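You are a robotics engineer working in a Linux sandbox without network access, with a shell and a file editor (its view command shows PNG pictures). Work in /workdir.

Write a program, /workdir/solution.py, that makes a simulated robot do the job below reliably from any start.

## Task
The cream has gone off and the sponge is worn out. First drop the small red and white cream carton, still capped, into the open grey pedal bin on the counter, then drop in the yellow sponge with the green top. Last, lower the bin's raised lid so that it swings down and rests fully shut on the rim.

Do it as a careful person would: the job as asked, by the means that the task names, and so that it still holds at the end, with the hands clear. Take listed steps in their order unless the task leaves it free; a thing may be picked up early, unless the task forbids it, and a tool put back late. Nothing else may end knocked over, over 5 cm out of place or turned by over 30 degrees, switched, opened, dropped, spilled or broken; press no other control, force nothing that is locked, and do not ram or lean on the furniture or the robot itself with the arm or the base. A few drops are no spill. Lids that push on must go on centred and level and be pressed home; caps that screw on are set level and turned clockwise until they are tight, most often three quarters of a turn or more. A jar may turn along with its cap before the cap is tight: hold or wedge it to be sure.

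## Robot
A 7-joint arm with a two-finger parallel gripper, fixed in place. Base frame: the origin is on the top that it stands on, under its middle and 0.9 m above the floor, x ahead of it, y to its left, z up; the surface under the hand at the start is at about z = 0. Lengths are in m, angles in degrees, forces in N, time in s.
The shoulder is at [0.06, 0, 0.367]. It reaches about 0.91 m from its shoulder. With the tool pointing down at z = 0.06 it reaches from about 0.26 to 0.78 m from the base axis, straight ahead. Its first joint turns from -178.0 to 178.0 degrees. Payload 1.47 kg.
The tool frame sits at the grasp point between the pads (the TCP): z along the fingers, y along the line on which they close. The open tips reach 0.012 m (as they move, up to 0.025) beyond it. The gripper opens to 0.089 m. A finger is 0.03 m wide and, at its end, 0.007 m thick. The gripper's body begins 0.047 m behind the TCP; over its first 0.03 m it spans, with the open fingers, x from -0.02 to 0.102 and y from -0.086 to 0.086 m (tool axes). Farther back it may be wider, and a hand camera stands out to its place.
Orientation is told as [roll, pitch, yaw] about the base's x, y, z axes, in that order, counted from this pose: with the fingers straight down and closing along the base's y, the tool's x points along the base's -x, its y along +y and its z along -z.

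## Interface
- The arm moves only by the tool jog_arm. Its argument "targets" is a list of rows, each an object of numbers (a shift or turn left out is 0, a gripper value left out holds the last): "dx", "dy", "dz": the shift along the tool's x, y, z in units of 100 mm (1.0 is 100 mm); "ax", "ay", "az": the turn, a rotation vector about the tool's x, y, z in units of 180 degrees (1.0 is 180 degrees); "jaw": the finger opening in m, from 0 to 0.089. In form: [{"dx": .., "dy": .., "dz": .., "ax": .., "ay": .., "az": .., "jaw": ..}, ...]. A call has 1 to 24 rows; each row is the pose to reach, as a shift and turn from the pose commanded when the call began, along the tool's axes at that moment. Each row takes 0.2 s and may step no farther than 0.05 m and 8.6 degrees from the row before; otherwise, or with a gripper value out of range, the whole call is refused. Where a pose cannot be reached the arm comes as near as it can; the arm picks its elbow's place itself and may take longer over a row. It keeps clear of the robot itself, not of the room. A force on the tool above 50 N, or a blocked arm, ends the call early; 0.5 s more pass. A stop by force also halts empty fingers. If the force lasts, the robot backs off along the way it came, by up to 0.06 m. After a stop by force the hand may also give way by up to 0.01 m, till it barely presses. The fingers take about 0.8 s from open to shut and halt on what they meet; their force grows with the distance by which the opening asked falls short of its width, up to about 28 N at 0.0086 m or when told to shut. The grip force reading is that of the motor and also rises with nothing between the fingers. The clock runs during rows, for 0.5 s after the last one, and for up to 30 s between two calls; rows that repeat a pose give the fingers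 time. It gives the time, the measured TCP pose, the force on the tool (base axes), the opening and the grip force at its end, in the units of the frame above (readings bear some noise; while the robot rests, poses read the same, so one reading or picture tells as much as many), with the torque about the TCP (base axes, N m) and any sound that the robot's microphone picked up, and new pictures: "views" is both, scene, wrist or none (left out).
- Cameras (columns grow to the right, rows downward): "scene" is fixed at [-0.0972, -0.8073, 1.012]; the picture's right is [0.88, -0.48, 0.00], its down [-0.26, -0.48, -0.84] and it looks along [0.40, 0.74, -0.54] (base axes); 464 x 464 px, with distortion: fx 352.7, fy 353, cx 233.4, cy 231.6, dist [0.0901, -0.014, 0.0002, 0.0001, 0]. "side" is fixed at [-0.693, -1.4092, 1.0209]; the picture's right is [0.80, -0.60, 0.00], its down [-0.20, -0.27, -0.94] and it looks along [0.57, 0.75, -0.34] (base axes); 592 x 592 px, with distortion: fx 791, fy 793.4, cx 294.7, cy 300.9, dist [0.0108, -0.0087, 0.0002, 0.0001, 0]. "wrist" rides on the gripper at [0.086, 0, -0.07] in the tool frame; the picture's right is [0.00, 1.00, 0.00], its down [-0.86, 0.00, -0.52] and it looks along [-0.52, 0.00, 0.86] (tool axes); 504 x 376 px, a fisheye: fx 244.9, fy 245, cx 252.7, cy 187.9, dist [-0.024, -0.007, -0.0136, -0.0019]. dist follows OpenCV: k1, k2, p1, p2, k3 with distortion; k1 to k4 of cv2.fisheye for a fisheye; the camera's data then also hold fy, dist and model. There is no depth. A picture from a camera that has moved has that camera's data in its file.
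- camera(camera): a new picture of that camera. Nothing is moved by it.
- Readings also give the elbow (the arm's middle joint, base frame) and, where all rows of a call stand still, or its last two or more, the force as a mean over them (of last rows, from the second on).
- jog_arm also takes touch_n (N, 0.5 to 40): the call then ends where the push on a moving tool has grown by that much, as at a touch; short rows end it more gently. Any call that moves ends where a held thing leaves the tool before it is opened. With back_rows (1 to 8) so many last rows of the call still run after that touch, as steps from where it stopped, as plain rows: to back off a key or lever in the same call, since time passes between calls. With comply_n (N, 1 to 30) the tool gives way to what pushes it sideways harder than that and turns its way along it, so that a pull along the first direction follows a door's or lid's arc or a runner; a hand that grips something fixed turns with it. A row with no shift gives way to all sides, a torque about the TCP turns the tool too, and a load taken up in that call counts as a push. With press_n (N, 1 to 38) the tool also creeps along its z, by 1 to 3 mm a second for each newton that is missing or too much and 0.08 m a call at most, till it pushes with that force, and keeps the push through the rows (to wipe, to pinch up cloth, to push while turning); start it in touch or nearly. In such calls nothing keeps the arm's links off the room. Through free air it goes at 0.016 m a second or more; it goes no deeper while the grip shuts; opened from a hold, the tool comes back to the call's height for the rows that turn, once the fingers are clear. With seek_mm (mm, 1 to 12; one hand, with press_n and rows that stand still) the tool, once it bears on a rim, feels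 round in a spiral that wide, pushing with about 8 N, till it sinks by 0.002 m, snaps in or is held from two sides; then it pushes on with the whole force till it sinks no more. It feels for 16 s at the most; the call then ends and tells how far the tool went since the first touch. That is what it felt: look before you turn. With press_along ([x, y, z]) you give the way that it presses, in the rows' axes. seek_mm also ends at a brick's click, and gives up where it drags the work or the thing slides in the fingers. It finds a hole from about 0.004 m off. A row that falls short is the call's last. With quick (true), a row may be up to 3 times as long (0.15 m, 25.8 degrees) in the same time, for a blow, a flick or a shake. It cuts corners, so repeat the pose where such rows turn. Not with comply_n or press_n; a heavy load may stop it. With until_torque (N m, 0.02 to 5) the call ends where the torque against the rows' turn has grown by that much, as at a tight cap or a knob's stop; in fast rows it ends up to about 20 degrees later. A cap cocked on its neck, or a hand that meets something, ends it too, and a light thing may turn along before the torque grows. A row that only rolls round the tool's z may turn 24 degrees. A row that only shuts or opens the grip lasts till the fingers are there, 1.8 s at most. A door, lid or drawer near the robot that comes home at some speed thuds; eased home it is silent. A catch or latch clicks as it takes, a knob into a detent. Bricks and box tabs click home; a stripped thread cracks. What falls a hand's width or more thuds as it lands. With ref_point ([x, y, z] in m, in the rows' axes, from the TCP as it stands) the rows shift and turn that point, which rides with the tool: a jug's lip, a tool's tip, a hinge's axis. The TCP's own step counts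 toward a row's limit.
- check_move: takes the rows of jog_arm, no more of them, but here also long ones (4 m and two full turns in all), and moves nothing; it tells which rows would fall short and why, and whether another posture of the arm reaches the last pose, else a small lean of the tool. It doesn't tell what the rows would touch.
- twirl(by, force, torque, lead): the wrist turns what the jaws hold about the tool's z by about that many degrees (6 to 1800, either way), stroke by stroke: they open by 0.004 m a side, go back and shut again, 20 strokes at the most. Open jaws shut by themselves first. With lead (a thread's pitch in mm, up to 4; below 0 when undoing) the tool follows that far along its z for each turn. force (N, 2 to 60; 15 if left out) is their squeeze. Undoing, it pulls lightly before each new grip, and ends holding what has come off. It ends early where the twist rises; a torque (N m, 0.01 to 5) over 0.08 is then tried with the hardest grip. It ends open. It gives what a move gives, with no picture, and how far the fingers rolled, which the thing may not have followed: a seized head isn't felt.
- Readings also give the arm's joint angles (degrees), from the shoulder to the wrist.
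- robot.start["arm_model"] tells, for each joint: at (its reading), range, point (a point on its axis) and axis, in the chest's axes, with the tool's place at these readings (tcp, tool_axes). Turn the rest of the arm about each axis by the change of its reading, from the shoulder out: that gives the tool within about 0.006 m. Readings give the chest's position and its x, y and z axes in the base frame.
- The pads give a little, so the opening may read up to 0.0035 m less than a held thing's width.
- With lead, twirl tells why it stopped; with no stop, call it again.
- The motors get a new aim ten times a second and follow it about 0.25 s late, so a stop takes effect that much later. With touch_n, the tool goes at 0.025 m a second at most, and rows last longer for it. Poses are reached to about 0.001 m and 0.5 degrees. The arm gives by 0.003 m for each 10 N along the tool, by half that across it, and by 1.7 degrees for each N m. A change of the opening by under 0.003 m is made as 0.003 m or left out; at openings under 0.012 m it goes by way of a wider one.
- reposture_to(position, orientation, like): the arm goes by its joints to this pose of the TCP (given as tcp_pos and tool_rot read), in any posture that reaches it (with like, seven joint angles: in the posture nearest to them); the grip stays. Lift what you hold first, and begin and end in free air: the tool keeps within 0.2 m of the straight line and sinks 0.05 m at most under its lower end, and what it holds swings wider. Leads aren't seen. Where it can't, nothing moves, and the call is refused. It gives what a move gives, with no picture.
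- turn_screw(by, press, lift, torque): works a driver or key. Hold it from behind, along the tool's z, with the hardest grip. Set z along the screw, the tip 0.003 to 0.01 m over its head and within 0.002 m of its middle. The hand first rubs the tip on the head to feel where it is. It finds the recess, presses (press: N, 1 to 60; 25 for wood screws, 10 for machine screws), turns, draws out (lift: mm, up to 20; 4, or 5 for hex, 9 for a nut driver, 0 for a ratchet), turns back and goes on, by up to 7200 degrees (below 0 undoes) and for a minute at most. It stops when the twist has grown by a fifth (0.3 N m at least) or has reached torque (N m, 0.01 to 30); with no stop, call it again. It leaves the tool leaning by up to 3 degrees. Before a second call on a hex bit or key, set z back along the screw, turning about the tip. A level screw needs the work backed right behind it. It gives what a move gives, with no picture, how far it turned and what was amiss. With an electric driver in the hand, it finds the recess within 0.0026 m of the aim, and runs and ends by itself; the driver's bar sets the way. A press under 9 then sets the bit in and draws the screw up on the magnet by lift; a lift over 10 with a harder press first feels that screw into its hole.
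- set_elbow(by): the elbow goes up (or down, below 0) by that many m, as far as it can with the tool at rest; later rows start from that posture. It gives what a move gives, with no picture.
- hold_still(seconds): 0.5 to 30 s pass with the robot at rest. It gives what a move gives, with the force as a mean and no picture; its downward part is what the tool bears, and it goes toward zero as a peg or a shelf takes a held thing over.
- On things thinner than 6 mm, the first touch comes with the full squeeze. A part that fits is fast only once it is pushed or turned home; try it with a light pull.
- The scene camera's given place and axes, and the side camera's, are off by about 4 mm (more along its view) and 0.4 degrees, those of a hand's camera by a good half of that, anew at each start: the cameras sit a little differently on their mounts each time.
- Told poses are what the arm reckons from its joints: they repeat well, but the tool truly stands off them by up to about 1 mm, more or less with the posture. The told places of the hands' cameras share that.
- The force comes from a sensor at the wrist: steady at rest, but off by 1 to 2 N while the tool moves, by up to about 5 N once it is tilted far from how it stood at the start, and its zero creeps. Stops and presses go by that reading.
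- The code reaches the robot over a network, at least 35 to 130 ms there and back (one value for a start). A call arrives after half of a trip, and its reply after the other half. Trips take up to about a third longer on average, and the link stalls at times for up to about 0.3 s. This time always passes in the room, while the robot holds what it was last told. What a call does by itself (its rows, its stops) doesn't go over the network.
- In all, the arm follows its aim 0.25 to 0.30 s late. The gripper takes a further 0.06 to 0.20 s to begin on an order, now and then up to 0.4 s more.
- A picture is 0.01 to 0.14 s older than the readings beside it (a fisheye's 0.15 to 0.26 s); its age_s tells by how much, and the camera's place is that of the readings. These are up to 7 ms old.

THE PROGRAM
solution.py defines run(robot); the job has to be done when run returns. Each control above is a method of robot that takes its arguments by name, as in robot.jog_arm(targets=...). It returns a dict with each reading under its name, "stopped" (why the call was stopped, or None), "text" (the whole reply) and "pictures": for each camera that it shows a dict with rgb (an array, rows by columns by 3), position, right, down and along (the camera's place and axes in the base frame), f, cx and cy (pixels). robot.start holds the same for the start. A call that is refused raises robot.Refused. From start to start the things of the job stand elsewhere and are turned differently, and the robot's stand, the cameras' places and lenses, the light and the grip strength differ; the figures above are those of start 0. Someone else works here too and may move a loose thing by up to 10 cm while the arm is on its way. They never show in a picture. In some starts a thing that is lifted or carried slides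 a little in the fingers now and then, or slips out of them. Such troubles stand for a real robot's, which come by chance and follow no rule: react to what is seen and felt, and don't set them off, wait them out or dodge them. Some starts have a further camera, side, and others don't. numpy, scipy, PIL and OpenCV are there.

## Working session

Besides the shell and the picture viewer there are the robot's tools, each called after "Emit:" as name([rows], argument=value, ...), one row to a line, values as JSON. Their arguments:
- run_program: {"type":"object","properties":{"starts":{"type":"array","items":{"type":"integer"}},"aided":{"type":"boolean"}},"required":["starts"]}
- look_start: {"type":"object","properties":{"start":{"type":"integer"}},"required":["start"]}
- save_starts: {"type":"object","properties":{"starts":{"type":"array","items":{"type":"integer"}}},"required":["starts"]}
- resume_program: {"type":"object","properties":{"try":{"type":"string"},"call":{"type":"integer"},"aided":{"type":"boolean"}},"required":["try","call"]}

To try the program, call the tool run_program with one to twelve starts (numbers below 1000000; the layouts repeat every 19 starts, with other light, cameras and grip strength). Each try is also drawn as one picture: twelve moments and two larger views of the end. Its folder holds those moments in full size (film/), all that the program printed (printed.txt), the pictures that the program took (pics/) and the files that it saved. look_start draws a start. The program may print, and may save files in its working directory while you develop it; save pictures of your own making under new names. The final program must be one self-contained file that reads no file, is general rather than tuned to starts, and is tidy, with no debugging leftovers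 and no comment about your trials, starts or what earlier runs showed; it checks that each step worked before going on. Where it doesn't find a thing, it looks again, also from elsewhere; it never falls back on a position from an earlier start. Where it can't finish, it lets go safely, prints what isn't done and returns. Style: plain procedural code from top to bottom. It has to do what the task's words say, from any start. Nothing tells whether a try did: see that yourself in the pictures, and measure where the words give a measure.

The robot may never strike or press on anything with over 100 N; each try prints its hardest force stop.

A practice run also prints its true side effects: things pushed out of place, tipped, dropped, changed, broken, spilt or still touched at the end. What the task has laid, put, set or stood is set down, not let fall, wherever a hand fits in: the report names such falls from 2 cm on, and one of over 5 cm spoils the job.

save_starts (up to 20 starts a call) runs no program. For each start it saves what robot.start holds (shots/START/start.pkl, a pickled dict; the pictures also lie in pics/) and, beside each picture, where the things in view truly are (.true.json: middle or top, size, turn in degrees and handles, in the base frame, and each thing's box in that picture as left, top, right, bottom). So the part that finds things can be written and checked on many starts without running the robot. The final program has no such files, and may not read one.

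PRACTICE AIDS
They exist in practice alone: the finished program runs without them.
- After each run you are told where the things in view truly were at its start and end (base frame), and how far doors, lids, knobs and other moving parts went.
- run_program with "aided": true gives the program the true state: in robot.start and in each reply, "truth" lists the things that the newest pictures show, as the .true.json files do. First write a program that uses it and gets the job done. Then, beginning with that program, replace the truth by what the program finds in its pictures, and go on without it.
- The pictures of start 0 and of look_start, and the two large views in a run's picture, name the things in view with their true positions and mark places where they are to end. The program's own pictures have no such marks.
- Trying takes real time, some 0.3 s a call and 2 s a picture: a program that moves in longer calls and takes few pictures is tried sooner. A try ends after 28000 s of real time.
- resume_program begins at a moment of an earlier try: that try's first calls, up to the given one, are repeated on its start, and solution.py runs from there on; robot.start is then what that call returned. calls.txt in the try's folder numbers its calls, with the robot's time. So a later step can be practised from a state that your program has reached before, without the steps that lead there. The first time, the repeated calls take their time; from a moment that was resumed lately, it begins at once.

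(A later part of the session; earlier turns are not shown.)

```bash
cd /workdir && sed -n 1,400p solution.py
```

```text
"""Drop the cream carton, then the sponge, into the pedal bin and shut its lid.

The bin, its lid, the counter's corner and the two things are found by fitting their shapes to the pictures.
Every move is checked beforehand against a model of the arm and of what stands round it.
Lengths are in m, angles in radians, places in the base frame unless a comment says otherwise.
"""
import cv2
import numpy as np
from scipy.sparse.csgraph import dijkstra
from scipy.spatial.transform import Rotation

UP = np.array([0.0, 0.0, 1.0])
TOOL_DOWN = np.diag([-1.0, 1.0, -1.0])
OPEN = 0.089
RANDOM = np.random.default_rng(0)
# Joint angles (degrees) between which the arm is neither stretched out, bent far back nor folded onto its own hand.
EASY_RANGE = np.array([[-180, -47, -180, 33, -180, -75, -180], [180, 180, 180, 180, 180, 150, 180]])[..., None]
SWEEP = np.array([0.6, 0.6, 0.4, 0.45, 0.2, 0.25, 0.08])        # about how far each joint swings the arm, per radian

TIP_REACH = 0.024                     # from the TCP to the shut fingers' tips
HOVER = 0.10                          # how far short of a grasp the hand stops to look
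LIFT = 0.07
SPONGE_SQUEEZE = 0.6                  # the share of its width that it is squeezed to; any harder and it rolls over
EMPTY = 0.002                         # shut fingers that read less than this hold nothing

BIN_RADIUS, BODY_RADIUS, LID_RADIUS = 0.125, 0.122, 0.127
BIN_HEIGHT, RIM_HEIGHT, BAND_HEIGHT, FOOT_HEIGHT, HINGE_HEIGHT = 0.345, 0.343, 0.332, 0.016, 0.349
TAB_END = 0.271                       # from the hinge to the end of the lid's tab
LID_OPEN = np.radians(94)
LID_ANGLES = np.radians([94, 0, 85, 76])        # where the lid can come to rest
BIN_SEEN = 0.38                       # the share of its outline that has to show

SIZE = {"carton": np.array([0.057, 0.057, 0.117]), "sponge": np.array([0.089, 0.060, 0.032])}
LIES = {"carton": (0, 1), "sponge": (0, 1, 2)}                  # quarter turns by which a thing may lie tipped

# The arm as balls: link (7 is the tool), middle in the link's frame, radius.
ARM_BALLS = np.array([
    [0, 0, 0, 0, .052], [0, 0, .07, 0, .055],
    [1, 0, .075, .055, .055], [1, 0, .07, .11, .055], [1, 0, .01, .11, .055], [1, 0, 0, .18, .048],
    [2, 0, 0, -.06, .048], [2, .0525, .025, 0, .05], [2, .0525, -.02, 0, .05],
    [3, 0, -.06, 0, .05], [3, -.04, -.065, .045, .048], [3, -.0775, -.055, .085, .052],
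    [3, -.0775, 0, .085, .052], [3, -.0775, 0, .14, .048],
    [4, 0, 0, -.16, .048], [4, 0, -.025, -.12, .04], [4, 0, -.055, -.08, .036], [4, 0, -.06, -.04, .036],
    [4, 0, -.05, 0, .042], [4, 0, .015, 0, .045],
    [5, -.04, 0, 0, .048], [5, -.076, 0, -.005, .048], [5, -.076, 0, .045, .043], [5, -.076, 0, .09, .043],
    [7, 0, -.016, -.12, .038], [7, 0, .016, -.12, .038], [7, 0, -.028, -.075, .031], [7, 0, .028, -.075, .031],
    [7, -.044, 0, -.10, .031], [7, .088, 0, -.082, .025], [7, .058, 0, -.108, .018]])

# The robot's plate, its pedestal, its camera mast and the mast's head: middle and half sizes.
STAND_BOXES = [(0, .04, .085, .145, .17, .018), (0, .04, .035, .10, .10, .035),
               (-.106, .17, .48, .03, .03, .40), (-.06, .17, .84, .065, .06, .06)]

# The kitchen's furniture, from the counter's front corner at the side wall (x inward, y along the counter):
# x, y, half sizes in x and y, height, skew.
COUNTER_DEPTH = 0.88
KITCHEN_BOXES = [(.76, .50, .07, .185, .462, .19),       # spice rack
                 (.645, .56, .06, .06, .085, 0),         # basket
                 (.755, .142, .12, .09, .027, 0),        # scale
                 (.55, .02, .05, .025, .18, 0),          # socket and plug
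                 (.62, 1.24, .28, .50, .20, 0),          # slow cooker
                 (.60, 1.50, .30, .50, .32, 0),          # crockery
                 (.83, 1.30, .07, .60, .44, 0)]          # window sill

ARM = {}        # the arm's geometry, from robot.start
NOW = {}        # the newest readings
WORLD = {}      # what the pictures have shown: bin, room, carton, sponge


# ---------------------------------------------------------------- geometry of the arm

def turn(vector):
    return Rotation.from_rotvec(vector).as_matrix()


def unit(v):
    return v / (np.linalg.norm(v, axis=-1, keepdims=True) + 1e-12)


def level(angle):
    """Level unit vectors at these bearings."""
    return np.stack([np.cos(angle), np.sin(angle), np.zeros_like(angle)], -1)


def yawed(angle):
    return turn(np.asarray(angle)[..., None] * UP)


def load_arm(start):
    """Turn the given arm model back to where all joints read zero."""
    model, chest = start["arm_model"], np.array(start["chest position"])
    points = np.vstack([model["point"], model["tcp"]]) + chest
    axes, tool = unit(np.array(model["axis"])), np.array(model["tool_axes"]).T
    for j in range(7):
        back = turn(-np.radians(model["at"][j]) * axes[j])
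        points[j + 1:] = (points[j + 1:] - points[j]) @ back.T + points[j]
        axes[j + 1:] = axes[j + 1:] @ back.T
        tool = back @ tool
    skew = np.cross(np.eye(3), axes[:, None])
    ARM.update(points=points, axes=axes, skew=skew, skew2=skew @ skew, tool=Rotation.from_matrix(tool).as_matrix(),
               limits=np.radians(np.clip(np.array(model["range"]) + [4, -4], *EASY_RANGE)))


def link_frames(q):
    """Axes and origins of the seven links and the tool, for each row of joint angles."""
    q = np.atleast_2d(q)
    axes, origins = np.empty((len(q), 8, 3, 3)), np.empty((len(q), 8, 3))
    rot, origins[:, 0] = np.eye(3), ARM["points"][0]
    for j in range(7):
        angle = q[:, j, None, None]
        rot = rot @ (np.eye(3) + np.sin(angle) * ARM["skew"][j] + (1 - np.cos(angle)) * ARM["skew2"][j])
        axes[:, j] = rot
        origins[:, j + 1] = origins[:, j] + rot @ (ARM["points"][j + 1] - ARM["points"][j])
    axes[:, 7] = rot @ ARM["tool"]
    return axes, origins


def tool_pose(q):
    axes, origins = link_frames(q)
    return origins[0, 7], axes[0, 7]


def solve(pos, rot, q, rounds=30):
    """Joint angles near the rows of q that reach the tool poses, and which of them do."""
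    q = np.array(np.atleast_2d(q))
    for _ in range(rounds):
        axes, origins = link_frames(q)
        twist = Rotation.from_matrix(rot @ axes[:, 7].transpose(0, 2, 1)).as_rotvec()
        error = np.hstack([pos - origins[:, 7], 0.3 * twist])
        if np.abs(error).max() < 1e-4:
            break
        spin = np.einsum("njab,jb->nja", axes[:, :7], ARM["axes"])
        jac = np.concatenate([np.cross(spin, origins[:, 7:] - origins[:, :7]), 0.3 * spin], 2)
        step = (jac @ np.linalg.solve(jac.transpose(0, 2, 1) @ jac + 2e-4 * np.eye(6), error[..., None]))[..., 0]
        q += step * np.minimum(1, 0.5 / (np.abs(step).max(1, keepdims=True) + 1e-9))
        q = np.clip(q, ARM["limits"][:, 0], ARM["limits"][:, 1])
    return q, np.linalg.norm(error, axis=1) < 1e-3


def robot_balls(q, jaw, load=None):
    """Middles, radii and links of the balls that make up the arm (links 0-7), its fingers (8) and its load (9)."""
    fingers = [[8, x, side * (jaw / 2 + y), z - (OPEN - jaw) * k, r] for side in (-1, 1) for x, y, z, r, k in
               ((0, .022, -.058, .021, -.05), (0, .012, -.032, .016, -.13), (-.008, .005, -.012, .008, -.13),
                (.008, .005, -.012, .008, -.13), (-.009, .004, .006, .006, -.13), (.009, .004, .006, .006, -.13))]
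    balls = np.vstack([ARM_BALLS, fingers] + ([] if load is None else [np.c_[np.full(len(load), 9), load]]))
    link = balls[:, 0].astype(int)
    axes, origins = link_frames(q)
    middles = np.empty((len(axes), len(balls), 3), np.float32)
    for frame in range(8):
        part = np.minimum(link, 7) == frame
        middles[:, part] = origins[:, None, frame] + balls[part, 1:4] @ axes[:, frame].transpose(0, 2, 1)
    return middles, np.float32(balls[:, 4]), link


def load_balls(name, middle, axes):
    """Balls (x, y, z, radius) round a thing whose middle and axes are given in the tool frame."""
    if name == "carton":
        return np.c_[middle + np.outer([-.048, -.02, .01, .040], axes[:, 2]), np.full(4, .040)]
    flat = middle + np.array([[x, y, 0] for x in (-.028, 0, .028) for y in (-.014, .014)]) @ axes.T
    rolled = middle + np.outer([-.028, 0, .028], axes[:, 0]) + [0, 0, .025]      # as it may come to hang in the fingers
    return np.c_[np.vstack([flat, rolled]), np.full(9, .023)]


# ---------------------------------------------------------------- what is in the way

def lid_frame(bin_pose):
    """The hinge's middle, and the lid's axes: toward the tab, along the hinge, out of its top."""
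    x, y, bearing, angle = np.moveaxis(np.asarray(bin_pose, float), -1, 0)
    back = level(bearing)
    hinge = np.stack([x, y, np.full_like(x, HINGE_HEIGHT)], -1) + BIN_RADIUS * back
    cos, sin = np.cos(angle)[..., None], np.sin(angle)[..., None]
    along, top = sin * UP - cos * back, cos * UP + sin * back
    return hinge, np.stack([along, np.cross(top, along), top], -1)


def coordinates(points, origin, axes):
    """The points' x, y and z in another frame, each as an array."""
    local = np.float32(axes).T @ (points.reshape(-1, 3) - np.float32(origin)).T
    return local.reshape(3, *points.shape[:-1])


def outside(*beyond):
    """Distance from a box or a section, given how far past each pair of its sides a point lies."""
    return np.sqrt(sum(np.maximum(b, 0) ** 2 for b in beyond)) + np.minimum(np.maximum.reduce(beyond), 0)


def box_distance(points, middle, half, axes=np.eye(3)):
    return outside(*(np.abs(c) - float(h) for c, h in zip(coordinates(points, middle, axes), half)))


def lid_distance(points, bin_pose):
    along, across, above = coordinates(points, *lid_frame(bin_pose))
    radial = np.hypot(along - BIN_RADIUS, across)
    dome = 0.012 + 0.020 * np.clip(1 - (radial / BIN_RADIUS) ** 2, 0, 1)
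    disc = outside(radial - BIN_RADIUS - 0.003, np.maximum(above - dome, -0.004 - above))
    return np.minimum(disc, outside(np.abs(along - TAB_END + 0.015) - 0.015, np.abs(across) - 0.04,
                                    np.abs(above - 0.002) - 0.004))


def in_room(points):
    """How far the points lie inward from the counter's front edge and out from the side wall, and how high."""
    x, y, bearing = WORLD["room"]
    return coordinates(points, [x, y, 0], yawed(bearing))


def room_distance(points, ignore):
    """Distance of the points from all that stands on the counter, and from the walls."""
    found = [np.ones(points.shape[:-1], np.float32)]
    if "room" in WORLD:
        inward, along, height = in_room(points)
        found += [along, COUNTER_DEPTH - inward]
        found += [outside(np.abs(inward + skew * (along - y) - x) - half_x, np.abs(along - y) - half_y, height - top)
                  for x, y, half_x, half_y, top, skew in KITCHEN_BOXES]
    if "bin" in WORLD:
        x, y, bearing, _ = WORLD["bin"]
        back, side, height = coordinates(points, [x, y, 0], yawed(bearing))
        radial = np.hypot(back, side)
        found.append(outside(np.abs(radial - BIN_RADIUS + 0.004) - 0.005, height - BIN_HEIGHT))
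        found.append(outside(np.abs(back + 0.145) - 0.03, np.abs(side) - 0.045, height - 0.035))      # the pedal
        if WORLD["lid"] == "unsure":
            found.append(outside(radial - 0.19, np.abs(height - 0.485) - 0.14))
        elif WORLD["lid"] == "swung":
            found += [lid_distance(points, [x, y, bearing, angle]) for angle in np.linspace(0, LID_OPEN, 8)]
        elif "lid" not in ignore:
            found.append(lid_distance(points, WORLD["bin"]))
    for name in SIZE:
        if name in WORLD and name not in ignore:
            middle, axes = WORLD[name]
            found.append(box_distance(points, middle, SIZE[name] / 2 + [0, 0, 0.016 * (name == "carton")], axes))
    return np.minimum.reduce(found)


def margins(q, jaw, load=None, ignore=()):
    """For each posture, the room to spare toward the kitchen, the counter's top, the stand and the arm itself."""
    middles, radii, link = robot_balls(q, jaw, load)
    x, y, z = coordinates(middles, np.zeros(3), np.eye(3))
    parts = [link < 5, link < 8]
    spare = room_distance(middles, ignore) - radii - np.select(parts, [0.022, 0.012], 0.004) + (link < 1)
    counter = z - radii - np.where(link < 8, 0.012, -1 if "counter" in ignore else 0.004)
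    column = outside(np.hypot(x - 0.06, y) - 0.05, z - 0.33) + (link < 3)
    stand = [outside(np.abs(x - a) - da, np.abs(y - b) - db, np.abs(z - c) - dc) for a, b, c, da, db, dc in STAND_BOXES]
    stand = np.minimum.reduce(stand + [column]) - radii - np.select(parts, [0.035, 0.02], 0.008) + (link < 2)
    first, second = np.nonzero(((link[:, None] < 2) & (link > 3)) | ((link[:, None] < 4) & (link > 4))
                               | ((link[:, None] == 4) & (link > 6)))
    keep = (radii[second] > 0.01) | ((link[first] < 2) & (radii[second] < 0.007))
    first, second = first[keep], second[keep]
    own = np.sqrt(sum((c[:, first] - c[:, second]) ** 2 for c in (x, y, z))) - radii[first] - radii[second]
    own = np.where(link[first] == 4, 3 * (own - 0.008), own - 0.025)
    return np.stack([part.min(1) for part in (spare, counter, stand, own)], 1)


def clearance(q, jaw, load=None, ignore=()):
    """The least room to spare once each part has its safety margin; below zero is unsafe."""
    return margins(q, jaw, load, ignore).min(1)


# ---------------------------------------------------------------- pictures

def project(view, points):
    """Pixel places of the points, and which of them lie in the picture."""
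    local = (points - view["position"]).astype(np.float32) @ view["axes"]
    x, y, z = local[..., 0], local[..., 1], local[..., 2]
    k = view["dist"]
    if view["fisheye"]:
        radius = np.hypot(x, y) + 1e-9
        angle = np.arctan2(radius, z)
        inside, a2 = angle < 1.04, angle * angle
        scale = angle * (1 + a2 * (k[0] + a2 * (k[1] + a2 * (k[2] + a2 * k[3])))) / radius
    else:
        depth = np.maximum(z, 1e-3)
        r2 = np.minimum((x * x + y * y) / (depth * depth), 3.0)
        inside, scale = r2 < 3.0, (1 + r2 * (k[0] + r2 * (k[1] + r2 * k[4]))) / depth
    u, v = view["f"] * x * scale + view["cx"], view["fy"] * y * scale + view["cy"]
    rows, columns = view["rgb"].shape[:2]
    return np.stack([u, v], -1), inside & (u > 2) & (v > 2) & (u < columns - 3) & (v < rows - 3)


def pixel_rays(view, pixels):
    matrix = np.array([[view["f"], 0, view["cx"]], [0, view["fy"], view["cy"]], [0, 0, 1.0]])
    undistort = cv2.fisheye.undistortPoints if view["fisheye"] else cv2.undistortPoints
    flat = undistort(np.array(pixels, float).reshape(-1, 1, 2), matrix, np.array(view["dist"])).reshape(-1, 2)
    return unit(np.c_[flat, np.ones(len(flat))]) @ view["axes"].T


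def sample(image, pixels, how=cv2.INTER_LINEAR):
    flat = pixels.reshape(-1, 2).astype(np.float32)
    padded = np.vstack([flat, np.zeros((-len(flat) % 1024, 2), np.float32)]).reshape(-1, 1024, 2)
    values = cv2.remap(image, padded, None, how, borderMode=cv2.BORDER_REPLICATE)
    return values.reshape(-1, *image.shape[2:])[:len(flat)].reshape(pixels.shape[:-1] + image.shape[2:])


def make_view(picture, q, jaw, load=None):
    """A picture with its camera's data, and for each pixel how far off the robot itself blocks the sight."""
    view = {key: float(picture[key]) for key in ("f", "cx", "cy")}
    view.update(rgb=np.asarray(picture["rgb"])[..., :3], position=np.array(picture["position"], float),
                fy=float(picture.get("fy", picture["f"])), fisheye=picture.get("model") == "fisheye",
                dist=[float(k) for k in picture.get("dist", [0] * 5)], edges={},
                axes=np.array([picture["right"], picture["down"], picture["along"]], np.float32).T)
    rows, columns = view["rgb"].shape[:2]
    rays = pixel_rays(view, np.mgrid[1.5:columns:4, 1.5:rows:4].T)
    middles, radii, _ = robot_balls(q, jaw, load)
    posts = [[x, y, z, r] for x, y, r, top in ((.06, 0, .052, .37), (-.106, .17, .032, .86))
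             for z in np.arange(0.12, top, 0.035)] + [[-.06, .17, .84, .06]]
    balls = np.vstack([np.c_[middles[0], radii], posts])
    offset = balls[:, :3] - view["position"]
    distance = np.linalg.norm(offset, axis=1)
    along = rays @ offset.T
    hit = (along > 0) & (distance ** 2 - along ** 2 < (balls[:, 3] + 0.002) ** 2) & (distance > balls[:, 3] + 0.015)
    blocked = np.where(hit, along, 9.0).min(1)
    for box in np.array(STAND_BOXES[:2]):
        ends = [(box[:3] + side * box[3:] - view["position"]) / (rays + 1e-9) for side in (-1, 1)]
        enter, leave = np.minimum(*ends).max(1), np.maximum(*ends).min(1)
        blocked = np.where((0 < enter) & (enter < leave), np.minimum(blocked, enter), blocked)
    blocked = blocked.reshape(len(np.arange(1.5, rows, 4)), -1).astype(np.float32)
    view["blocked"] = cv2.resize(blocked, (columns, rows), interpolation=cv2.INTER_NEAREST)
    view["log"] = np.log(cv2.GaussianBlur(view["rgb"].astype(np.float32), (0, 0), 0.7) + 10)
    view["dim"] = np.log(0.28 * np.percentile(view["rgb"][..., 1], 85) + 10)
    view["weight"] = 3 if np.linalg.norm(view["position"] - tool_pose(q)[0]) < 0.15 else 1
    return view


def in_sight(view, points):
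    """Pixel places of the points, and which of them are in the picture and not behind the robot."""
    pixels, inside = project(view, points)
    offset = points - view["position"]
    free = sample(view["blocked"], pixels, cv2.INTER_NEAREST) ** 2 > np.einsum("...i,...i", offset, offset)
    return pixels, inside & free


def behind_lid(eye, points, bin_pose):
    hinge, axes = lid_frame(bin_pose)
    start = np.einsum("...i,...ij->...j", eye - hinge, axes)[..., None, :]
    end = (points - hinge[..., None, :]) @ axes
    share = start[..., 2] / (start[..., 2] - end[..., 2] + 1e-9)
    crossing = start + share[..., None] * (end - start)
    return (share > 0) & (share < 0.99) & (np.hypot(crossing[..., 0] - BIN_RADIUS, crossing[..., 1]) < BIN_RADIUS)


def behind_body(eye, points, middle):
    """Which points the bin's body hides from the eye."""
    start, way = eye[:2] - np.asarray(middle)[..., None, :2], points - eye
    a = way[..., 0] ** 2 + way[..., 1] ** 2 + 1e-9
    b = (start * way[..., :2]).sum(-1) / a
    square = b * b - ((start * start).sum(-1) - (BIN_RADIUS - 0.004) ** 2) / a
    enter, leave = -b - np.sqrt(np.abs(square)), np.minimum(-b + np.sqrt(np.abs(square)), 1)
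    return (square > 0) & (enter < 1) & (leave > 0) & (eye[2] + leave * way[..., 2] < BIN_HEIGHT - 0.01)


def edge_field(view, blur):
    """For each pixel the way its edge runs (as a doubled angle), scaled to about 1 at any clear edge."""
    if blur not in view["edges"]:
        dx, dy = (cv2.Sobel(view["log"], cv2.CV_32F, *order) / 8 for order in ((1, 0), (0, 1)))
        xx, yy, xy = (dx * dx).mean(2), (dy * dy).mean(2), (dx * dy).mean(2)
        power = cv2.GaussianBlur(xx + yy, (0, 0), 1.5)
        floor = 3 * np.median(power[view["rgb"].max(2) > 8]) + 0.015 ** 2
        field = np.dstack([xx - yy, 2 * xy]) / (0.3 * (xx + yy) + 0.7 * power + floor)[..., None]
        view["edges"][blur] = cv2.GaussianBlur(field, (0, 0), blur) * np.float32(np.hypot(1, blur / 1.5))
    return view["edges"][blur]


def edge_match(view, points, tangents, shown, blur):
    """How well the picture's edges run along the outline at each point (0 where unseen), and which are seen."""
    pixels, seen = in_sight(view, points)
    way = project(view, points + 0.004 * tangents)[0] - pixels
    dx, dy = way[..., 0], way[..., 1]
    field = sample(edge_field(view, blur), pixels)
    agreement = (field[..., 0] * (dy * dy - dx * dx) - 2 * field[..., 1] * dx * dy) / (dx * dx + dy * dy + 1e-6)
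    strength = np.hypot(field[..., 0], field[..., 1])
    seen &= shown
    return np.where(seen, np.clip(3 * agreement - 2 * strength, -0.15, 1.3), 0), seen


def body_outline(eye, poses, count):
    """Points and tangents on the rim, the foot and the two flanks of a bin at each pose."""
    middle = np.c_[poses[:, :2], np.zeros(len(poses))][:, None]
    toward = eye - middle
    facing = np.arctan2(toward[..., 1], toward[..., 0])
    spread = np.arccos(np.minimum(LID_RADIUS / np.hypot(toward[..., 0], toward[..., 1]), 1))
    round_about = facing + np.linspace(-np.pi, np.pi, 2 * count, endpoint=False)
    front = facing + spread * np.linspace(-1, 1, count // 2)
    flanks = facing + spread * np.repeat([-1, 1], count // 2)
    flank_heights = np.tile(np.linspace(0.04, 0.31, count // 2), 2)
    angles = np.hstack([round_about, front, front, flanks])
    heights = np.r_[np.full(2 * count, RIM_HEIGHT), np.repeat([BAND_HEIGHT, FOOT_HEIGHT], count // 2), flank_heights]
    points = middle + BODY_RADIUS * level(angles) + heights[:, None] * UP
    tangents = level(angles + np.pi / 2)
    tangents[:, 3 * count:] = UP
    return points, tangents, (np.arange(4 * count) < 2 * count) | (spread > 0.35)


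def lid_outline(poses, count):
    """Points and tangents round the lid and along its tab."""
    angles = np.linspace(-3.05, 3.05, 2 * count)
    sides = [(side, back) for side in (-1, 1) for back in np.linspace(0.006, 0.019, count // 4)]
    local = np.vstack([[BIN_RADIUS, 0, 0.002] + LID_RADIUS * level(angles),
                       [[TAB_END, y, 0.002] for y in np.linspace(-0.025, 0.025, count // 2)],
                       [[TAB_END - back, side * (0.034 + 0.16 * back), 0.002] for side, back in sides]])
    ways = np.vstack([level(angles + np.pi / 2), np.tile([0, 1, 0], (count // 2, 1)),
                      [[-1, 0.16 * side, 0] for side, _ in sides]])
    hinge, axes = lid_frame(poses)
    return hinge[:, None] + local @ axes.transpose(0, 2, 1), ways @ axes.transpose(0, 2, 1)
```

```bash
cd /workdir && sed -n 400,900p solution.py
```

```text
    return hinge[:, None] + local @ axes.transpose(0, 2, 1), ways @ axes.transpose(0, 2, 1)


def bin_match(views, poses, blur, count=24, with_lid=True):
    """How well bins at these poses (x, y, hinge's bearing, lid's angle) fit the pictures, and how much is seen."""
    total, amount = np.zeros(len(poses)), np.zeros(len(poses))
    for view in views:
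        eye = view["position"]
        points, tangents, shown = body_outline(eye, poses, count)
        outlines = [(points, tangents, shown)]
        if with_lid:
            lid_points, lid_tangents = lid_outline(poses, count)
            covered = np.where(poses[:, 3:] > 0, behind_lid(eye, points, poses), np.arange(4 * count) < 2 * count)
            outlines = [(points, tangents, shown & ~covered),
                        (lid_points, lid_tangents, ~behind_body(eye, lid_points, poses))]
        for outline in outlines:
            match, seen = edge_match(view, *outline, blur)
            total += view["weight"] * (match.sum(1) - 0.15 * seen.sum(1)) / count
            amount += view["weight"] * seen.sum(1) / count
    return total, amount


def bin_score(views, poses, blur, count=24):
    """The fit of the outline and of the bin's top, which is dark where it is open and light where the lid is seen."""
    score = bin_match(views, poses, blur, count)[0]
    points = np.c_[poses[:, :2], np.full(len(poses), BIN_HEIGHT)][:, None] + 0.06 * level(np.arange(8) * np.pi / 4)
    for view in views:
        pixels, seen = in_sight(view, points)
        tone = np.clip((sample(view["log"], pixels)[..., 1] - view["dim"]) / 0.4, -1, 1)
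        lid = (poses[:, 3:] == 0) | behind_lid(view["position"], points, poses)
        if view["position"][2] > BIN_HEIGHT + 0.08:
            score += 0.5 * view["weight"] * (np.where(lid, tone, -tone) * seen).mean(1)
    return score


def climb(score, best, spread, rounds=6, count=150):
    """Improve a guess by trying random neighbours in a shrinking range."""
    best, spread = np.array(best, float), np.array(spread, float)
    for _ in range(rounds):
        trials = np.vstack([best, best + spread * RANDOM.normal(size=(count, len(best)))])
        scores = score(trials)
        best, top = trials[scores.argmax()], scores.max()
        spread = spread * 0.6
    return best, top


def peaks(places, scores, apart, count):
    """The best few places that lie apart from each other."""
    found, scores = [], scores.copy()
    for _ in range(count):
        found.append(places[scores.argmax()])
        scores[np.linalg.norm(places[:, :2] - found[-1][:2], axis=1) < apart] = -np.inf
    return found


def bin_share(views, pose):
    """The share of the bin's outline at this pose that the pictures bear out."""
    score, amount = bin_match(views, pose[None], 0.8, 40)
    return score[0] / max(amount[0], 3.0) + 0.15


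def fit_bin(views, near=None):
    """The bin's pose and its share; near is a place, or a whole pose, from which it hasn't gone far."""
    angles = LID_ANGLES if "lid touched" in WORLD else LID_ANGLES[:2]
    if near is None:
        grid = np.mgrid[-0.5:0.95:0.012, -0.95:0.95:0.012].reshape(2, -1).T
        grid = grid[np.abs(np.hypot(*grid.T) - 0.6) < 0.35]
    else:
        grid = np.mgrid[-0.12:0.121:0.006, -0.12:0.121:0.006].reshape(2, -1).T + near[:2]
    scores = np.concatenate([bin_match(views, part, 2.5, 12, False)[0] for part in np.array_split(grid, 8)])
    bearings = np.radians(np.arange(0, 360, 3)) if np.size(near) < 3 else near[2] + np.radians(np.arange(-36, 37, 3))
    lids = np.vstack([np.c_[bearings, np.full(len(bearings), angle)] for angle in angles])
    results = []
    for place in peaks(grid, scores, 0.05, 4 if near is None else 2):
        place, _ = climb(lambda p: bin_match(views, p, 1.5, 16, False)[0], place, [.008, .008], 3, 40)
        poses = np.c_[np.tile(place, (len(lids), 1)), lids]
        scores = bin_score(views, poses, 2.5, 16)
        for part in np.split(np.arange(len(lids)), len(angles)):
            start = poses[part[scores[part].argmax()]]
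            results.append(climb(lambda p: bin_score(views, p, 1.5), start, [.005, .005, .05, 0], 4, 60))
    pose = max(results, key=lambda result: result[1])[0]
    pose = climb(lambda p: bin_match(views, p, 0.8, 40)[0], pose, [.003, .003, .02, 0], 5, 80)[0]
    return pose, bin_share(views, pose)


def fit_room(views, bin_pose):
    """The counter's front corner at the side wall (x, y, bearing inward): past both edges it gets lighter."""
    cell, reach = 0.005, 1.4
    grid = np.mgrid[-reach:reach:cell, -reach:reach:cell].T.astype(np.float32)
    points = np.dstack([grid, np.zeros(grid.shape[:2], np.float32)])
    field = np.zeros(grid.shape, np.float32)
    for view in views:
        pixels, seen = in_sight(view, points)
        seen &= ~behind_body(view["position"], points, bin_pose) & ~behind_lid(view["position"], points, bin_pose)
        seen &= (np.abs(grid - [0, 0.04]) > [0.17, 0.2]).any(2)
        light = cv2.GaussianBlur(sample(view["log"][..., 1].copy(), pixels), (0, 0), 1.2)
        slope = np.dstack([cv2.Sobel(light, cv2.CV_32F, *order) / 8 for order in ((1, 0), (0, 1))])
        slope /= np.sqrt((slope ** 2).sum(2, keepdims=True) + 0.12 ** 2)
        field += slope * cv2.erode(seen.astype(np.uint8), np.ones((7, 7)))[..., None]

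    def score(rooms):
        inward, along = level(rooms[:, 2:])[..., :2], level(rooms[:, 2:] + np.pi / 2)[..., :2]
        total = 0
        for way, out, length in ((inward, -along, 0.8), (along, -inward, 0.7)):
            line = rooms[:, None, :2] + way * np.linspace(0.02, length, 30)[:, None]
            total = total + length * (sample(field, (line + reach) / cell) * out).sum(2).mean(1)
        return total

    bearing, wall, front = np.mgrid[0:2 * np.pi:np.radians(2), 0.115:0.42:0.012, 0.10:0.35:0.012].reshape(3, -1)
    inward, along = level(bearing)[:, :2], level(bearing + np.pi / 2)[:, :2]
    rooms = np.c_[(along @ bin_pose[:2] - wall)[:, None] * along - front[:, None] * inward, bearing]
    rooms = rooms[(inward @ bin_pose[:2] + front > 0.1) & (wall - along @ bin_pose[:2] > 0.25)]
    scores = np.concatenate([score(part) for part in np.array_split(rooms, 8)])
    return climb(score, rooms[scores.argmax()], [.008, .008, .015], 5)


# ---------------------------------------------------------------- the carton and the sponge

def colour_maps(view):
    """For each pixel, from -1 to 1, how well it suits each kind of face (see face_points)."""
    if "colours" not in view:
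        rgb = cv2.GaussianBlur(view["rgb"].astype(np.float32), (0, 0), 0.6)
        r, g, b = np.moveaxis(rgb, 2, 0)
        spots = np.c_[np.mgrid[0.04:0.6:0.02, 0.04:0.7:0.02].reshape(2, -1).T, np.zeros(28 * 33)]
        spots = spots @ yawed(WORLD["room"][2]).T + [*WORLD["room"][:2], 0]
        pixels, seen = in_sight(view, spots)
        seen &= ~behind_body(view["position"], spots, WORLD["bin"])
        if seen.sum() > 20:
            wood = np.percentile(sample(rgb, pixels[seen]), 60, axis=0)
        else:
            wood = np.percentile(rgb, 35, axis=(0, 1))
        red = np.clip(np.log((r + 12) / (np.maximum(g, b) + 12) / 1.95) / 0.2, -1, 1)
        pink = np.log((r + 6) / (g + 6)) - np.maximum(np.log((g + 6) / (b + 6)), 0)
        pink -= max(np.log((wood[0] + 6) * (wood[2] + 6) / (wood[1] + 6) ** 2), 0.1)
        pink = np.minimum((pink - 0.13) / 0.08, np.log((r + 6) / (wood[0] + 6) / 1.45) / 0.2)
        red = np.maximum(red, np.clip(pink, -1, 1))
        green = np.clip((np.log((g + 8) / (np.maximum(r, b) + 8)) - 0.03) / 0.12, -1, 1)
        light = np.clip(np.log((g + 6) / (wood[1] + 6) / 1.9) / 0.25, -1, 1)
        pale = np.log((g + 6) / (r + 6) * (wood[0] + 6) / (wood[1] + 6) / 1.15) / 0.15
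        white = np.clip(pale, -1, np.clip((g - 150) / 40, 0.2, 1))
        yellow = np.minimum(np.clip(np.log((np.minimum(r, g) + 10) / (b + 10) / 1.45) / 0.15, -1, 1),
                            np.clip(np.log((g + 10) / (r + 10) / 0.68) / 0.08, -1, 1))
        yellow = np.minimum(yellow, np.clip(light + 0.8, -1, 1))
        cap = np.maximum(yellow, np.clip((g - 225) / 15, -1, 1))
        bleached = np.minimum.reduce([(g - 175) / 25, (g - 0.86 * r) / 12, (g - b - 4) / 8])
        yellow = np.maximum(yellow, np.minimum(bleached, 1))
        view["colours"] = np.dstack([np.maximum(red, np.minimum(cap, 0)), cap, np.maximum.reduce([red, light, white]),
                                     green, np.maximum(yellow, green), yellow])
    return view["colours"]


def face_points(name, count):
    """Points over a thing's faces: places, normals, weights and the kind of face.

    Kinds: 0 red, 1 the cap, 2 printed card, 3 green, 4 yellow or green, 5 yellow.
    """
    size, rows = SIZE[name], []
    steps = (np.mgrid[:count, :count].reshape(2, -1).T + 0.5) / count - 0.5
    for axis in range(3):
        for side in (-1, 1):
            places = np.insert(steps, axis, side / 2, axis=1) * size
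            weights = np.full(len(steps), size.prod() / size[axis] / len(steps))
            kinds = np.full(len(steps), 2 if name == "carton" else 5 if (axis, side) == (2, -1) else 4)
            if (axis, side) == (2, 1):
                weights *= 2
                kinds[:] = 3 if name == "sponge" else np.where(np.hypot(*places[:, :2].T) < 0.02, 2, 0)
            rows.append(np.c_[places, np.tile(side * np.eye(3)[axis], (len(steps), 1)), weights, kinds])
    if name == "carton":
        rows.append([[x, y, size[2] / 2 + 0.015, 0, 0, 1, 4e-4, 1] for x in (-.005, .005) for y in (-.005, .005)])
    rows = np.vstack(rows)
    return rows[:, :3], rows[:, 3:6], rows[:, 6], rows[:, 7].astype(int)


def resting(name, places, lie):
    """Middles and axes of the thing at these places (x, y, turn), tipped over its x axis by lie quarter turns."""
    tipped = turn([lie * np.pi / 2, 0, 0])
    height = np.abs(tipped[2]) @ SIZE[name] / 2 + (0.016 if (name, lie) == ("carton", 2) else 0)
    return np.c_[places[:, :2], np.full(len(places), height)], yawed(places[:, 2]) @ tipped


def thing_match(views, name, places, lie, count=5):
    """How well the thing's colours fit the pictures at these places, and how much of it is seen."""
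    local, normals, weights, kinds = face_points(name, count)
    middles, axes = resting(name, places, lie)
    points = middles[:, None] + local @ axes.transpose(0, 2, 1)
    total, amount = np.zeros(len(places)), np.zeros(len(places))
    for view in views:
        eye = view["position"]
        sight = np.einsum("ni,nij->nj", eye - middles, axes)[:, None] - local
        pixels, seen = in_sight(view, points)
        seen &= ~behind_body(eye, points, WORLD["bin"]) & ~behind_lid(eye, points, WORLD["bin"])
        area = np.maximum((sight * normals).sum(2), 0) * weights * seen * view["f"] ** 2 / (sight ** 2).sum(2) ** 1.5
        share = area / np.sqrt(area.sum(1, keepdims=True) + 20) / 25
        maps = colour_maps(view)
        for kind in np.unique(kinds):
            part = kinds == kind
            total += (share[:, part] * sample(maps[..., kind].copy(), pixels[:, part])).sum(1)
        amount += share.sum(1)
    return total, amount


def spill(views, middle):
    """How much of the ground round a place is as yellow as an upturned sponge, from 0 to 1."""
    ring, found = middle + 0.075 * level(np.arange(24) * np.pi / 12), [0]
    for view in views:
        pixels, seen = in_sight(view, ring)
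        found.append(np.mean(seen & (sample(colour_maps(view)[..., 5].copy(), pixels) > 0.1)))
    return max(found)


def fit_thing(views, name, near, lies):
    """Places where the thing may be, best first: (score, share of the seen part that fits, middle, axes)."""
    grid = np.mgrid[0.0:0.86:0.01, 0.02:1.1:0.01].reshape(2, -1).T
    grid = np.c_[grid, np.full(len(grid), 0.02)] @ yawed(WORLD["room"][2]).T + [*WORLD["room"][:2], 0]
    grid = grid[(room_distance(grid, SIZE) > 0.012) & (np.hypot(*(grid[:, :2] - WORLD["bin"][:2]).T) > 0.14)]
    if near is not None:
        grid = grid[np.hypot(*(grid[:, :2] - near[:2]).T) < 0.16]
    results = []
    for lie in lies if len(grid) else []:
        middles, _ = resting(name, grid, lie)
        key = 0 if name == "carton" else 5 if lie == 2 else 3
        hint = np.zeros(len(grid))
        for view in views:
            middle = grid.mean(0) if near is None else near
            width = view["f"] * (0.03 if lie == 0 else 0.07) / np.linalg.norm(view["position"] - middle)
            nearby = cv2.blur((colour_maps(view)[..., key] > 0.2).astype(np.float32), (int(width) + 1,) * 2)
            pixels, seen = in_sight(view, middles * [1, 1, 2 if lie == 0 else 1])
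            hint += np.sqrt(np.maximum(sample(nearby, pixels), 0)) * seen
        turns = np.arange(0, np.pi * (2 if lie == 1 else 0.5 if name == "carton" else 1), np.pi / 8)
        offsets = np.mgrid[-2:3, -2:3].reshape(2, -1).T * (0.008 if lie == 0 else 0.018)
        for place in peaks(np.c_[grid[:, :2], hint], hint, 0.07, 4 if near is None else 2):
            if place[2] < 0.15:
                continue
            trials = np.array([[*(place[:2] + offset), angle] for offset in offsets for angle in turns])
            best = trials[thing_match(views, name, trials, lie, 4)[0].argmax()]
            best, _ = climb(lambda p: thing_match(views, name, p, lie, 6)[0], best, [.008, .008, .2], 4, 50)
            best, _ = climb(lambda p: thing_match(views, name, p, lie, 14)[0], best, [.002, .002, .06], 3, 30)
            score, amount = (value[0] for value in thing_match(views, name, best[None], lie, 14))
            middle, axes = (value[0] for value in resting(name, best[None], lie))
            if name == "sponge":
                score -= lie * amount * spill(views, middle)
            if np.hypot(*(grid - middle)[:, :2].T).min() < 0.015:
                results.append((score * (0.8 if lie else 1), score / max(amount, 0.3), middle, axes))
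    return sorted(results, key=lambda result: -result[0])


# ---------------------------------------------------------------- planning

def tool_axes(z, y):
    """Tool orientations with the fingers along z that close as nearly along y as they can."""
    z = unit(z)
    x = unit(np.cross(y, z))
    return np.stack([x, np.cross(z, x), z], -1)


def pointing(bearing, tilt, roll):
    """Tool orientations that lean by tilt from straight down toward the bearing, rolled about the fingers."""
    return turn(level(bearing - np.pi / 2) * tilt[:, None]) @ yawed(roll) @ TOOL_DOWN


def effort(a, b):
    """A measure of the way between postures."""
    return np.linalg.norm((a - b) * [1, 1, 0.8, 0.8, 0.5, 0.5, 0.3], axis=-1)


def strain(q):
    """How awkward postures are: near the ends of the joints' ranges, or with the arm twisted."""
    left = np.minimum(q - ARM["limits"][:, 0], ARM["limits"][:, 1] - q)
    return (np.maximum(0.25 - left, 0) * 3).sum(-1) + 0.4 * np.maximum(np.abs(q[..., [2, 4]]) - 1.2, 0).sum(-1)


def search(low, high, pose_of, judge, count=900):
    """The best few postures for a family of tool poses: (postures, costs, parameters), the safe ones only.

    pose_of maps parameters between low and high to tool poses; judge maps postures and parameters to
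    their clearances and costs. Random trials are followed by rounds of trials near the best ones.
    """
    low, high = np.array(low, float), np.array(high, float)
    params = RANDOM.uniform(low, high, (count, len(low)))
    pos = pose_of(params)[0]
    seeds = np.tile(np.radians([0.0, 0, 0, 95, 0, 80, 0]), (count, 1))
    seeds[:, 0] = np.arctan2(pos[:, 1], pos[:, 0] - ARM["points"][0, 0])
    seeds += RANDOM.normal(0, 0.7, (count, 1)) * [1, 0, -1, 0, 0, 0, 0]
    seeds[:, 6] = RANDOM.uniform(-2.5, 2.5, count)
    seeds[::3] = NOW["q"]
    seeds += RANDOM.normal(0, 0.35, seeds.shape)
    pool = np.empty((0, 9 + len(low)))
    for stage in range(7):
        q, reached = solve(*pose_of(params), seeds, 12 if stage else 22)
        if reached.any():
            q, params = q[reached], params[reached]
            spare, costs = judge(q, params)
            costs = costs + strain(q) + 40 * np.maximum(0.03 - spare, 0) + 150 * np.maximum(0.008 - spare, 0)
            pool = np.vstack([pool, np.c_[q, spare, costs, params]])
        if not len(pool):
            break
        totals, best = pool[:, 8] + 0.5 * effort(pool[:, :7], NOW["q"]), []
        while len(best) < 14 and np.isfinite(totals.min()):
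            best.append(totals.argmin())
            totals[effort(pool[:, :7], pool[best[-1], :7]) < 0.3] = np.inf
        pool = pool[best]
        parents = np.repeat(pool, 16, axis=0)
        spread = np.minimum(high - low, 1.5) * 0.17 * 0.8 ** stage
        params = np.clip(RANDOM.normal(parents[:, 9:], spread), low, high)
        seeds = parents[:, :7] + RANDOM.normal(0, 0.25, (len(parents), 7))
    pool = pool[pool[:, 7] > (-0.004 if (pool[:, 7] > -0.004).any() else -0.012)]
    return pool[:, :7], pool[:, 8], pool[:, 9:]


def along_line(q, poses, jaw, load=None, ignore=()):
    """The least clearance, the mean strain and the last posture as the tool goes from q through the poses."""
    spare, cost = np.ones(len(q)), 0
    for pos, rot in poses:
        q, reached = solve(pos, rot, q, 8)
        missed = np.linalg.norm(link_frames(q)[1][:, 7] - pos, axis=1)
        spare = np.minimum(spare, np.where(reached, clearance(q, jaw, load, ignore), -0.03 - missed))
        cost = cost + strain(q) / len(poses)
    return spare, cost, q


def carrying_safety(q, load):
    """Measures that are all above zero where a load that slipped would land on the bare counter or in the bin."""
    axes, origins = link_frames(q)
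    middle = origins[:, 7] + axes[:, 7] @ load[:, :3].mean(0)
    off_plate = box_distance(middle * [1, 1, 0], [*STAND_BOXES[0][:2], 0], STAND_BOXES[0][3:]) - 0.05
    inward = in_room(middle)[0]
    return np.c_[off_plate, inward - 0.08, 0.55 - inward, 0.1 * (-axes[:, 7, 2, 2] - 0.25)]


def safe_shares(a, b, spare, step=0.025):
    """How far, from 0 to 1, the arm stays safe along each straight way between postures."""
    counts = (np.abs(b - a) @ SWEEP / step).astype(int) + 2
    way = np.repeat(np.arange(len(a)), counts)
    done = np.concatenate([np.arange(count) for count in counts])
    unsafe = spare(a[way] + ((done + 1) / counts[way])[:, None] * (b - a)[way]) < 0
    shares = np.ones(len(a))
    np.minimum.at(shares, way[unsafe], (done / counts[way])[unsafe])
    return shares


def clear_ways(a, b, spare):
    clear = np.ones(len(a), bool)
    for step in (0.3, 0.1, 0.025):
        if clear.any():
            clear[clear] = safe_shares(a[clear], b[clear], spare, step) == 1
    return clear


def grow_trees(goals, spare, rounds):
    """Grow trees of safe moves from the present posture and from the goals; the chain where they meet, or None."""
    nodes = np.vstack([NOW["q"], goals])
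    parents, from_goal = np.full(len(nodes), -1), np.arange(len(nodes)) > 0
    fresh = np.arange(1, len(nodes))
    for turn_number in range(rounds):
        gaps = np.where(from_goal[fresh, None] != from_goal, effort(nodes[fresh, None], nodes), np.inf)
        best = np.argsort(gaps.min(1))[:10]
        pairs = np.c_[fresh, gaps.argmin(1)][best]
        for pair in pairs[clear_ways(nodes[pairs[:, 0]], nodes[pairs[:, 1]], spare)]:
            chain = sorted(pair, key=lambda node: from_goal[node])
            for _ in nodes:
                chain = [node for node in (parents[chain[0]], *chain, parents[chain[-1]]) if node >= 0]
            return nodes[chain]
        side = np.flatnonzero(from_goal == (turn_number % 2 == 0))
        aims = nodes[0] + RANDOM.uniform(0, 1, (24, 1)) * (RANDOM.choice(goals, 24) - nodes[0])
        aims += RANDOM.normal(0, 0.6, aims.shape)
        aims[:8] = nodes[RANDOM.choice(side, 8)]
        axes, origins = link_frames(aims[:8])
        aims[:8] = solve(origins[:, 7] + RANDOM.normal(0.17 * UP, 0.08, (8, 3)), axes[:, 7], aims[:8], 4)[0]
        near = side[effort(aims[:, None], nodes[side]).argmin(1)]
        steps = np.clip(aims, *ARM["limits"].T) - nodes[near]
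        steps *= np.minimum(0.6 / (np.abs(steps) @ SWEEP + 1e-6), 1)[:, None]
        shares = safe_shares(nodes[near], nodes[near] + steps, spare)
        grown = shares > 0.2
        if grown.any():
            fresh = len(nodes) + np.arange(grown.sum())
            nodes = np.vstack([nodes, (nodes[near] + 0.9 * shares[:, None] * steps)[grown]])
            parents, from_goal = np.r_[parents, near[grown]], np.r_[from_goal, from_goal[near[grown]]]
    return None


def shorten(chain, goals, costs, spare):
    """The cheapest way to a goal by the chain's postures and others between and near them, and that goal's index."""
    between = (chain[1:] + chain[:-1]) / 2
    inner = np.vstack([chain[1:-1], between, 0.6 * chain[1:-1] + 0.2 * (chain[2:] + chain[:-2])])
    nodes = np.vstack([goals, chain[:1], inner])
    first, second = np.triu_indices(len(nodes), 1)
    first, second = first[second >= len(goals)], second[second >= len(goals)]
    clear = clear_ways(nodes[first], nodes[second], spare)
    graph = np.zeros((len(nodes), len(nodes)))
    known = effort(chain[:, None], nodes).argmin(1)
    first, second = np.r_[first[clear], known[:-1]], np.r_[second[clear], known[1:]]
    graph[first, second] = effort(nodes[first], nodes[second]) + 0.4
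    lengths, before = dijkstra(graph, directed=False, indices=len(goals), return_predecessors=True)
    way = [(lengths[:len(goals)] + costs).argmin()]
    for _ in nodes:
        way = [node for node in (before[way[0]], *way) if node >= 0]
    return nodes[way], way[-1]


def find_way(goals, costs, jaw, load=None):
    """A safe chain of postures from the present one to one of the goals, and that goal's index."""
    totals = costs + 0.5 * effort(goals, NOW["q"])
    for extra, careful, worse, rounds in ((0.025, True, 0.8, 16), (0.012, True, 2, 30), (0.004, False, 4, 60),
                                          (0.0, False, np.inf, 120)):
        def room(q):
            free = margins(q, jaw, load) - extra
            return np.c_[free, carrying_safety(q, load)] if careful and load is not None else free

        def spare(q):
            """Near its ends a way may be as tight as they are."""
            allowed = lacking - 0.06 * (np.abs(q[:, None] - ends) @ SWEEP)[..., None]
            return (room(q) + np.maximum(allowed, 0).max(1)).min(1)

        chosen = np.flatnonzero(totals <= totals.min() + worse)[:8]
        ends = np.vstack([NOW["q"], goals[chosen]])
        lacking = 0.003 - room(ends)
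        chain = grow_trees(goals[chosen], spare, rounds)
        if chain is not None:
            for _ in range(2):
                chain, index = shorten(chain, goals[chosen], costs[chosen], spare)
            return chain, chosen[index]
    return None, None


def view_goals(target, distances, heights, dislike):
    """Postures from which the hand's camera looks at the target; dislike gives the cost of a camera place."""
    def eye_of(p):
        return target + p[:, 2:3] * (np.cos(p[:, 1:2]) * level(p[:, 0]) + np.sin(p[:, 1:2]) * UP)

    def pose_of(p):
        rot = pointing(p[:, 0] + np.pi, np.pi / 2 - p[:, 1], p[:, 3]) @ turn([0, np.radians(25), 0])
        return eye_of(p) - rot @ ARM["eye"], rot

    return search([-7, np.radians(heights[0]), distances[0], -7], [7, np.radians(heights[1]), distances[1], 7], pose_of,
                  lambda q, p: (clearance(q, OPEN, NOW["load"]) - 0.02, dislike(eye_of(p)) + 0.5 * effort(q, NOW["q"])))


def grasp_pose(name, p):
    """Tool poses that take the thing.

    p is the side it is taken by, the lean along and across the jaws, a twist, and a shift along and across them.
    """
    middle, axes = WORLD[name]
    narrow = axes.T[(np.abs(axes[2]) < 0.5) & (SIZE[name] < 0.07)]
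    sides = np.vstack([narrow, -narrow])
    across = sides[(p[:, 0] * len(sides)).astype(int) % len(sides)]
    square = tool_axes(-UP + 0 * across, across)
    rot = yawed(p[:, 3]) @ square @ turn(p[:, 1:2] * [0, 1, 0]) @ turn(p[:, 2:3] * [1, 0, 0])
    top = middle[2] + np.abs(axes[2]) @ SIZE[name] / 2
    lowest = 0.003 + np.abs(rot[:, 2]) @ [0.015, 0.025, 0.025]
    shift = np.einsum("nij,nj->ni", square[..., :2], p[:, 4:])
    return middle * [1, 1, 0] + shift + np.maximum(top - 0.023, lowest)[:, None] * UP, rot


def hover(name):
    """How far short of the grasp the hand stops to look: over a lying carton, far enough to clear an upright one."""
    return HOVER + (0.05 if name == "carton" and WORLD[name][1][2, 2] < 0.5 else 0)


def grasp_goals(name):
    """Postures above the thing from which the hand can go straight down onto it and lift it."""
    def pose_of(p):
        pos, rot = grasp_pose(name, p)
        return pos - hover(name) * rot[:, :, 2], rot

    def judge(q, p):
        pos, rot = grasp_pose(name, p)
        poses = [(pos + shift, rot) for shift in (-hover(name) / 2 * rot[:, :, 2], 0, LIFT * UP)]
        spare, cost, _ = along_line(q, poses, OPEN, None, [name, "counter"])
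        return np.minimum(spare, clearance(q, OPEN)), cost + np.abs(p[:, 1:]) @ [3.0, 20.0, 10.0, 40.0, 60.0]

    loose = [1.0, 0.2, 0.35, 0.018, 0.009] if name == "sponge" else [0.9, 0.08, 0.15, 0.01, 0.007]
    return search([0, *-np.array(loose)], [1, *loose], pose_of, judge)


def drop_pose(load, p):
    """Tool poses with the load over the bin: p is the tool's bearing, tilt and roll and the load's offset."""
    rot = pointing(p[:, 0], p[:, 1], p[:, 2])
    lowest = (rot[:, 2] @ load[:, :3].T - load[:, 3]).min(1)
    pos = np.c_[WORLD["bin"][:2] + p[:, 3:5] - (rot @ load[:, :3].mean(0))[:, :2], BIN_HEIGHT + 0.03 - lowest]
    return pos, rot


def drop_goals(load, jaw):
    """Postures that hold the load over the bin's mouth and can lower it by the last parameter."""
    def judge(q, p):
        pos, rot = drop_pose(load, p)
        poses = [(pos - share * p[:, 5:] * UP, rot) for share in (0.5, 1)]
        spare, cost, low = along_line(q, poses, jaw, load + [0, 0, 0, 0.012])
        spare = np.minimum.reduce([spare, clearance(q, jaw, load), clearance(q, OPEN), clearance(low, OPEN)])
        slope = np.maximum(np.abs(rot[:, 2, 1]) - 0.3, 0)       # the load must not stay lying on the lower finger
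        return spare, cost + 5 * slope + 1.5 * p[:, 1] + 20 * np.hypot(p[:, 3], p[:, 4]) - 12 * p[:, 5]

    return search([-7, 0, -7, -0.025, -0.025, 0.04], [7, 1.25, 7, 0.025, 0.025, 0.17],
                  lambda p: drop_pose(load, p), judge)


def hand_to_lid(q, jaw, angle):
    """The room between the lid at this angle and the arm, its fingers left out."""
    middles, radii, link = robot_balls(q, jaw)
    return (lid_distance(middles[:, link < 8], [*WORLD["bin"][:3], angle]) - radii[link < 8]).min(1) - 0.006
```

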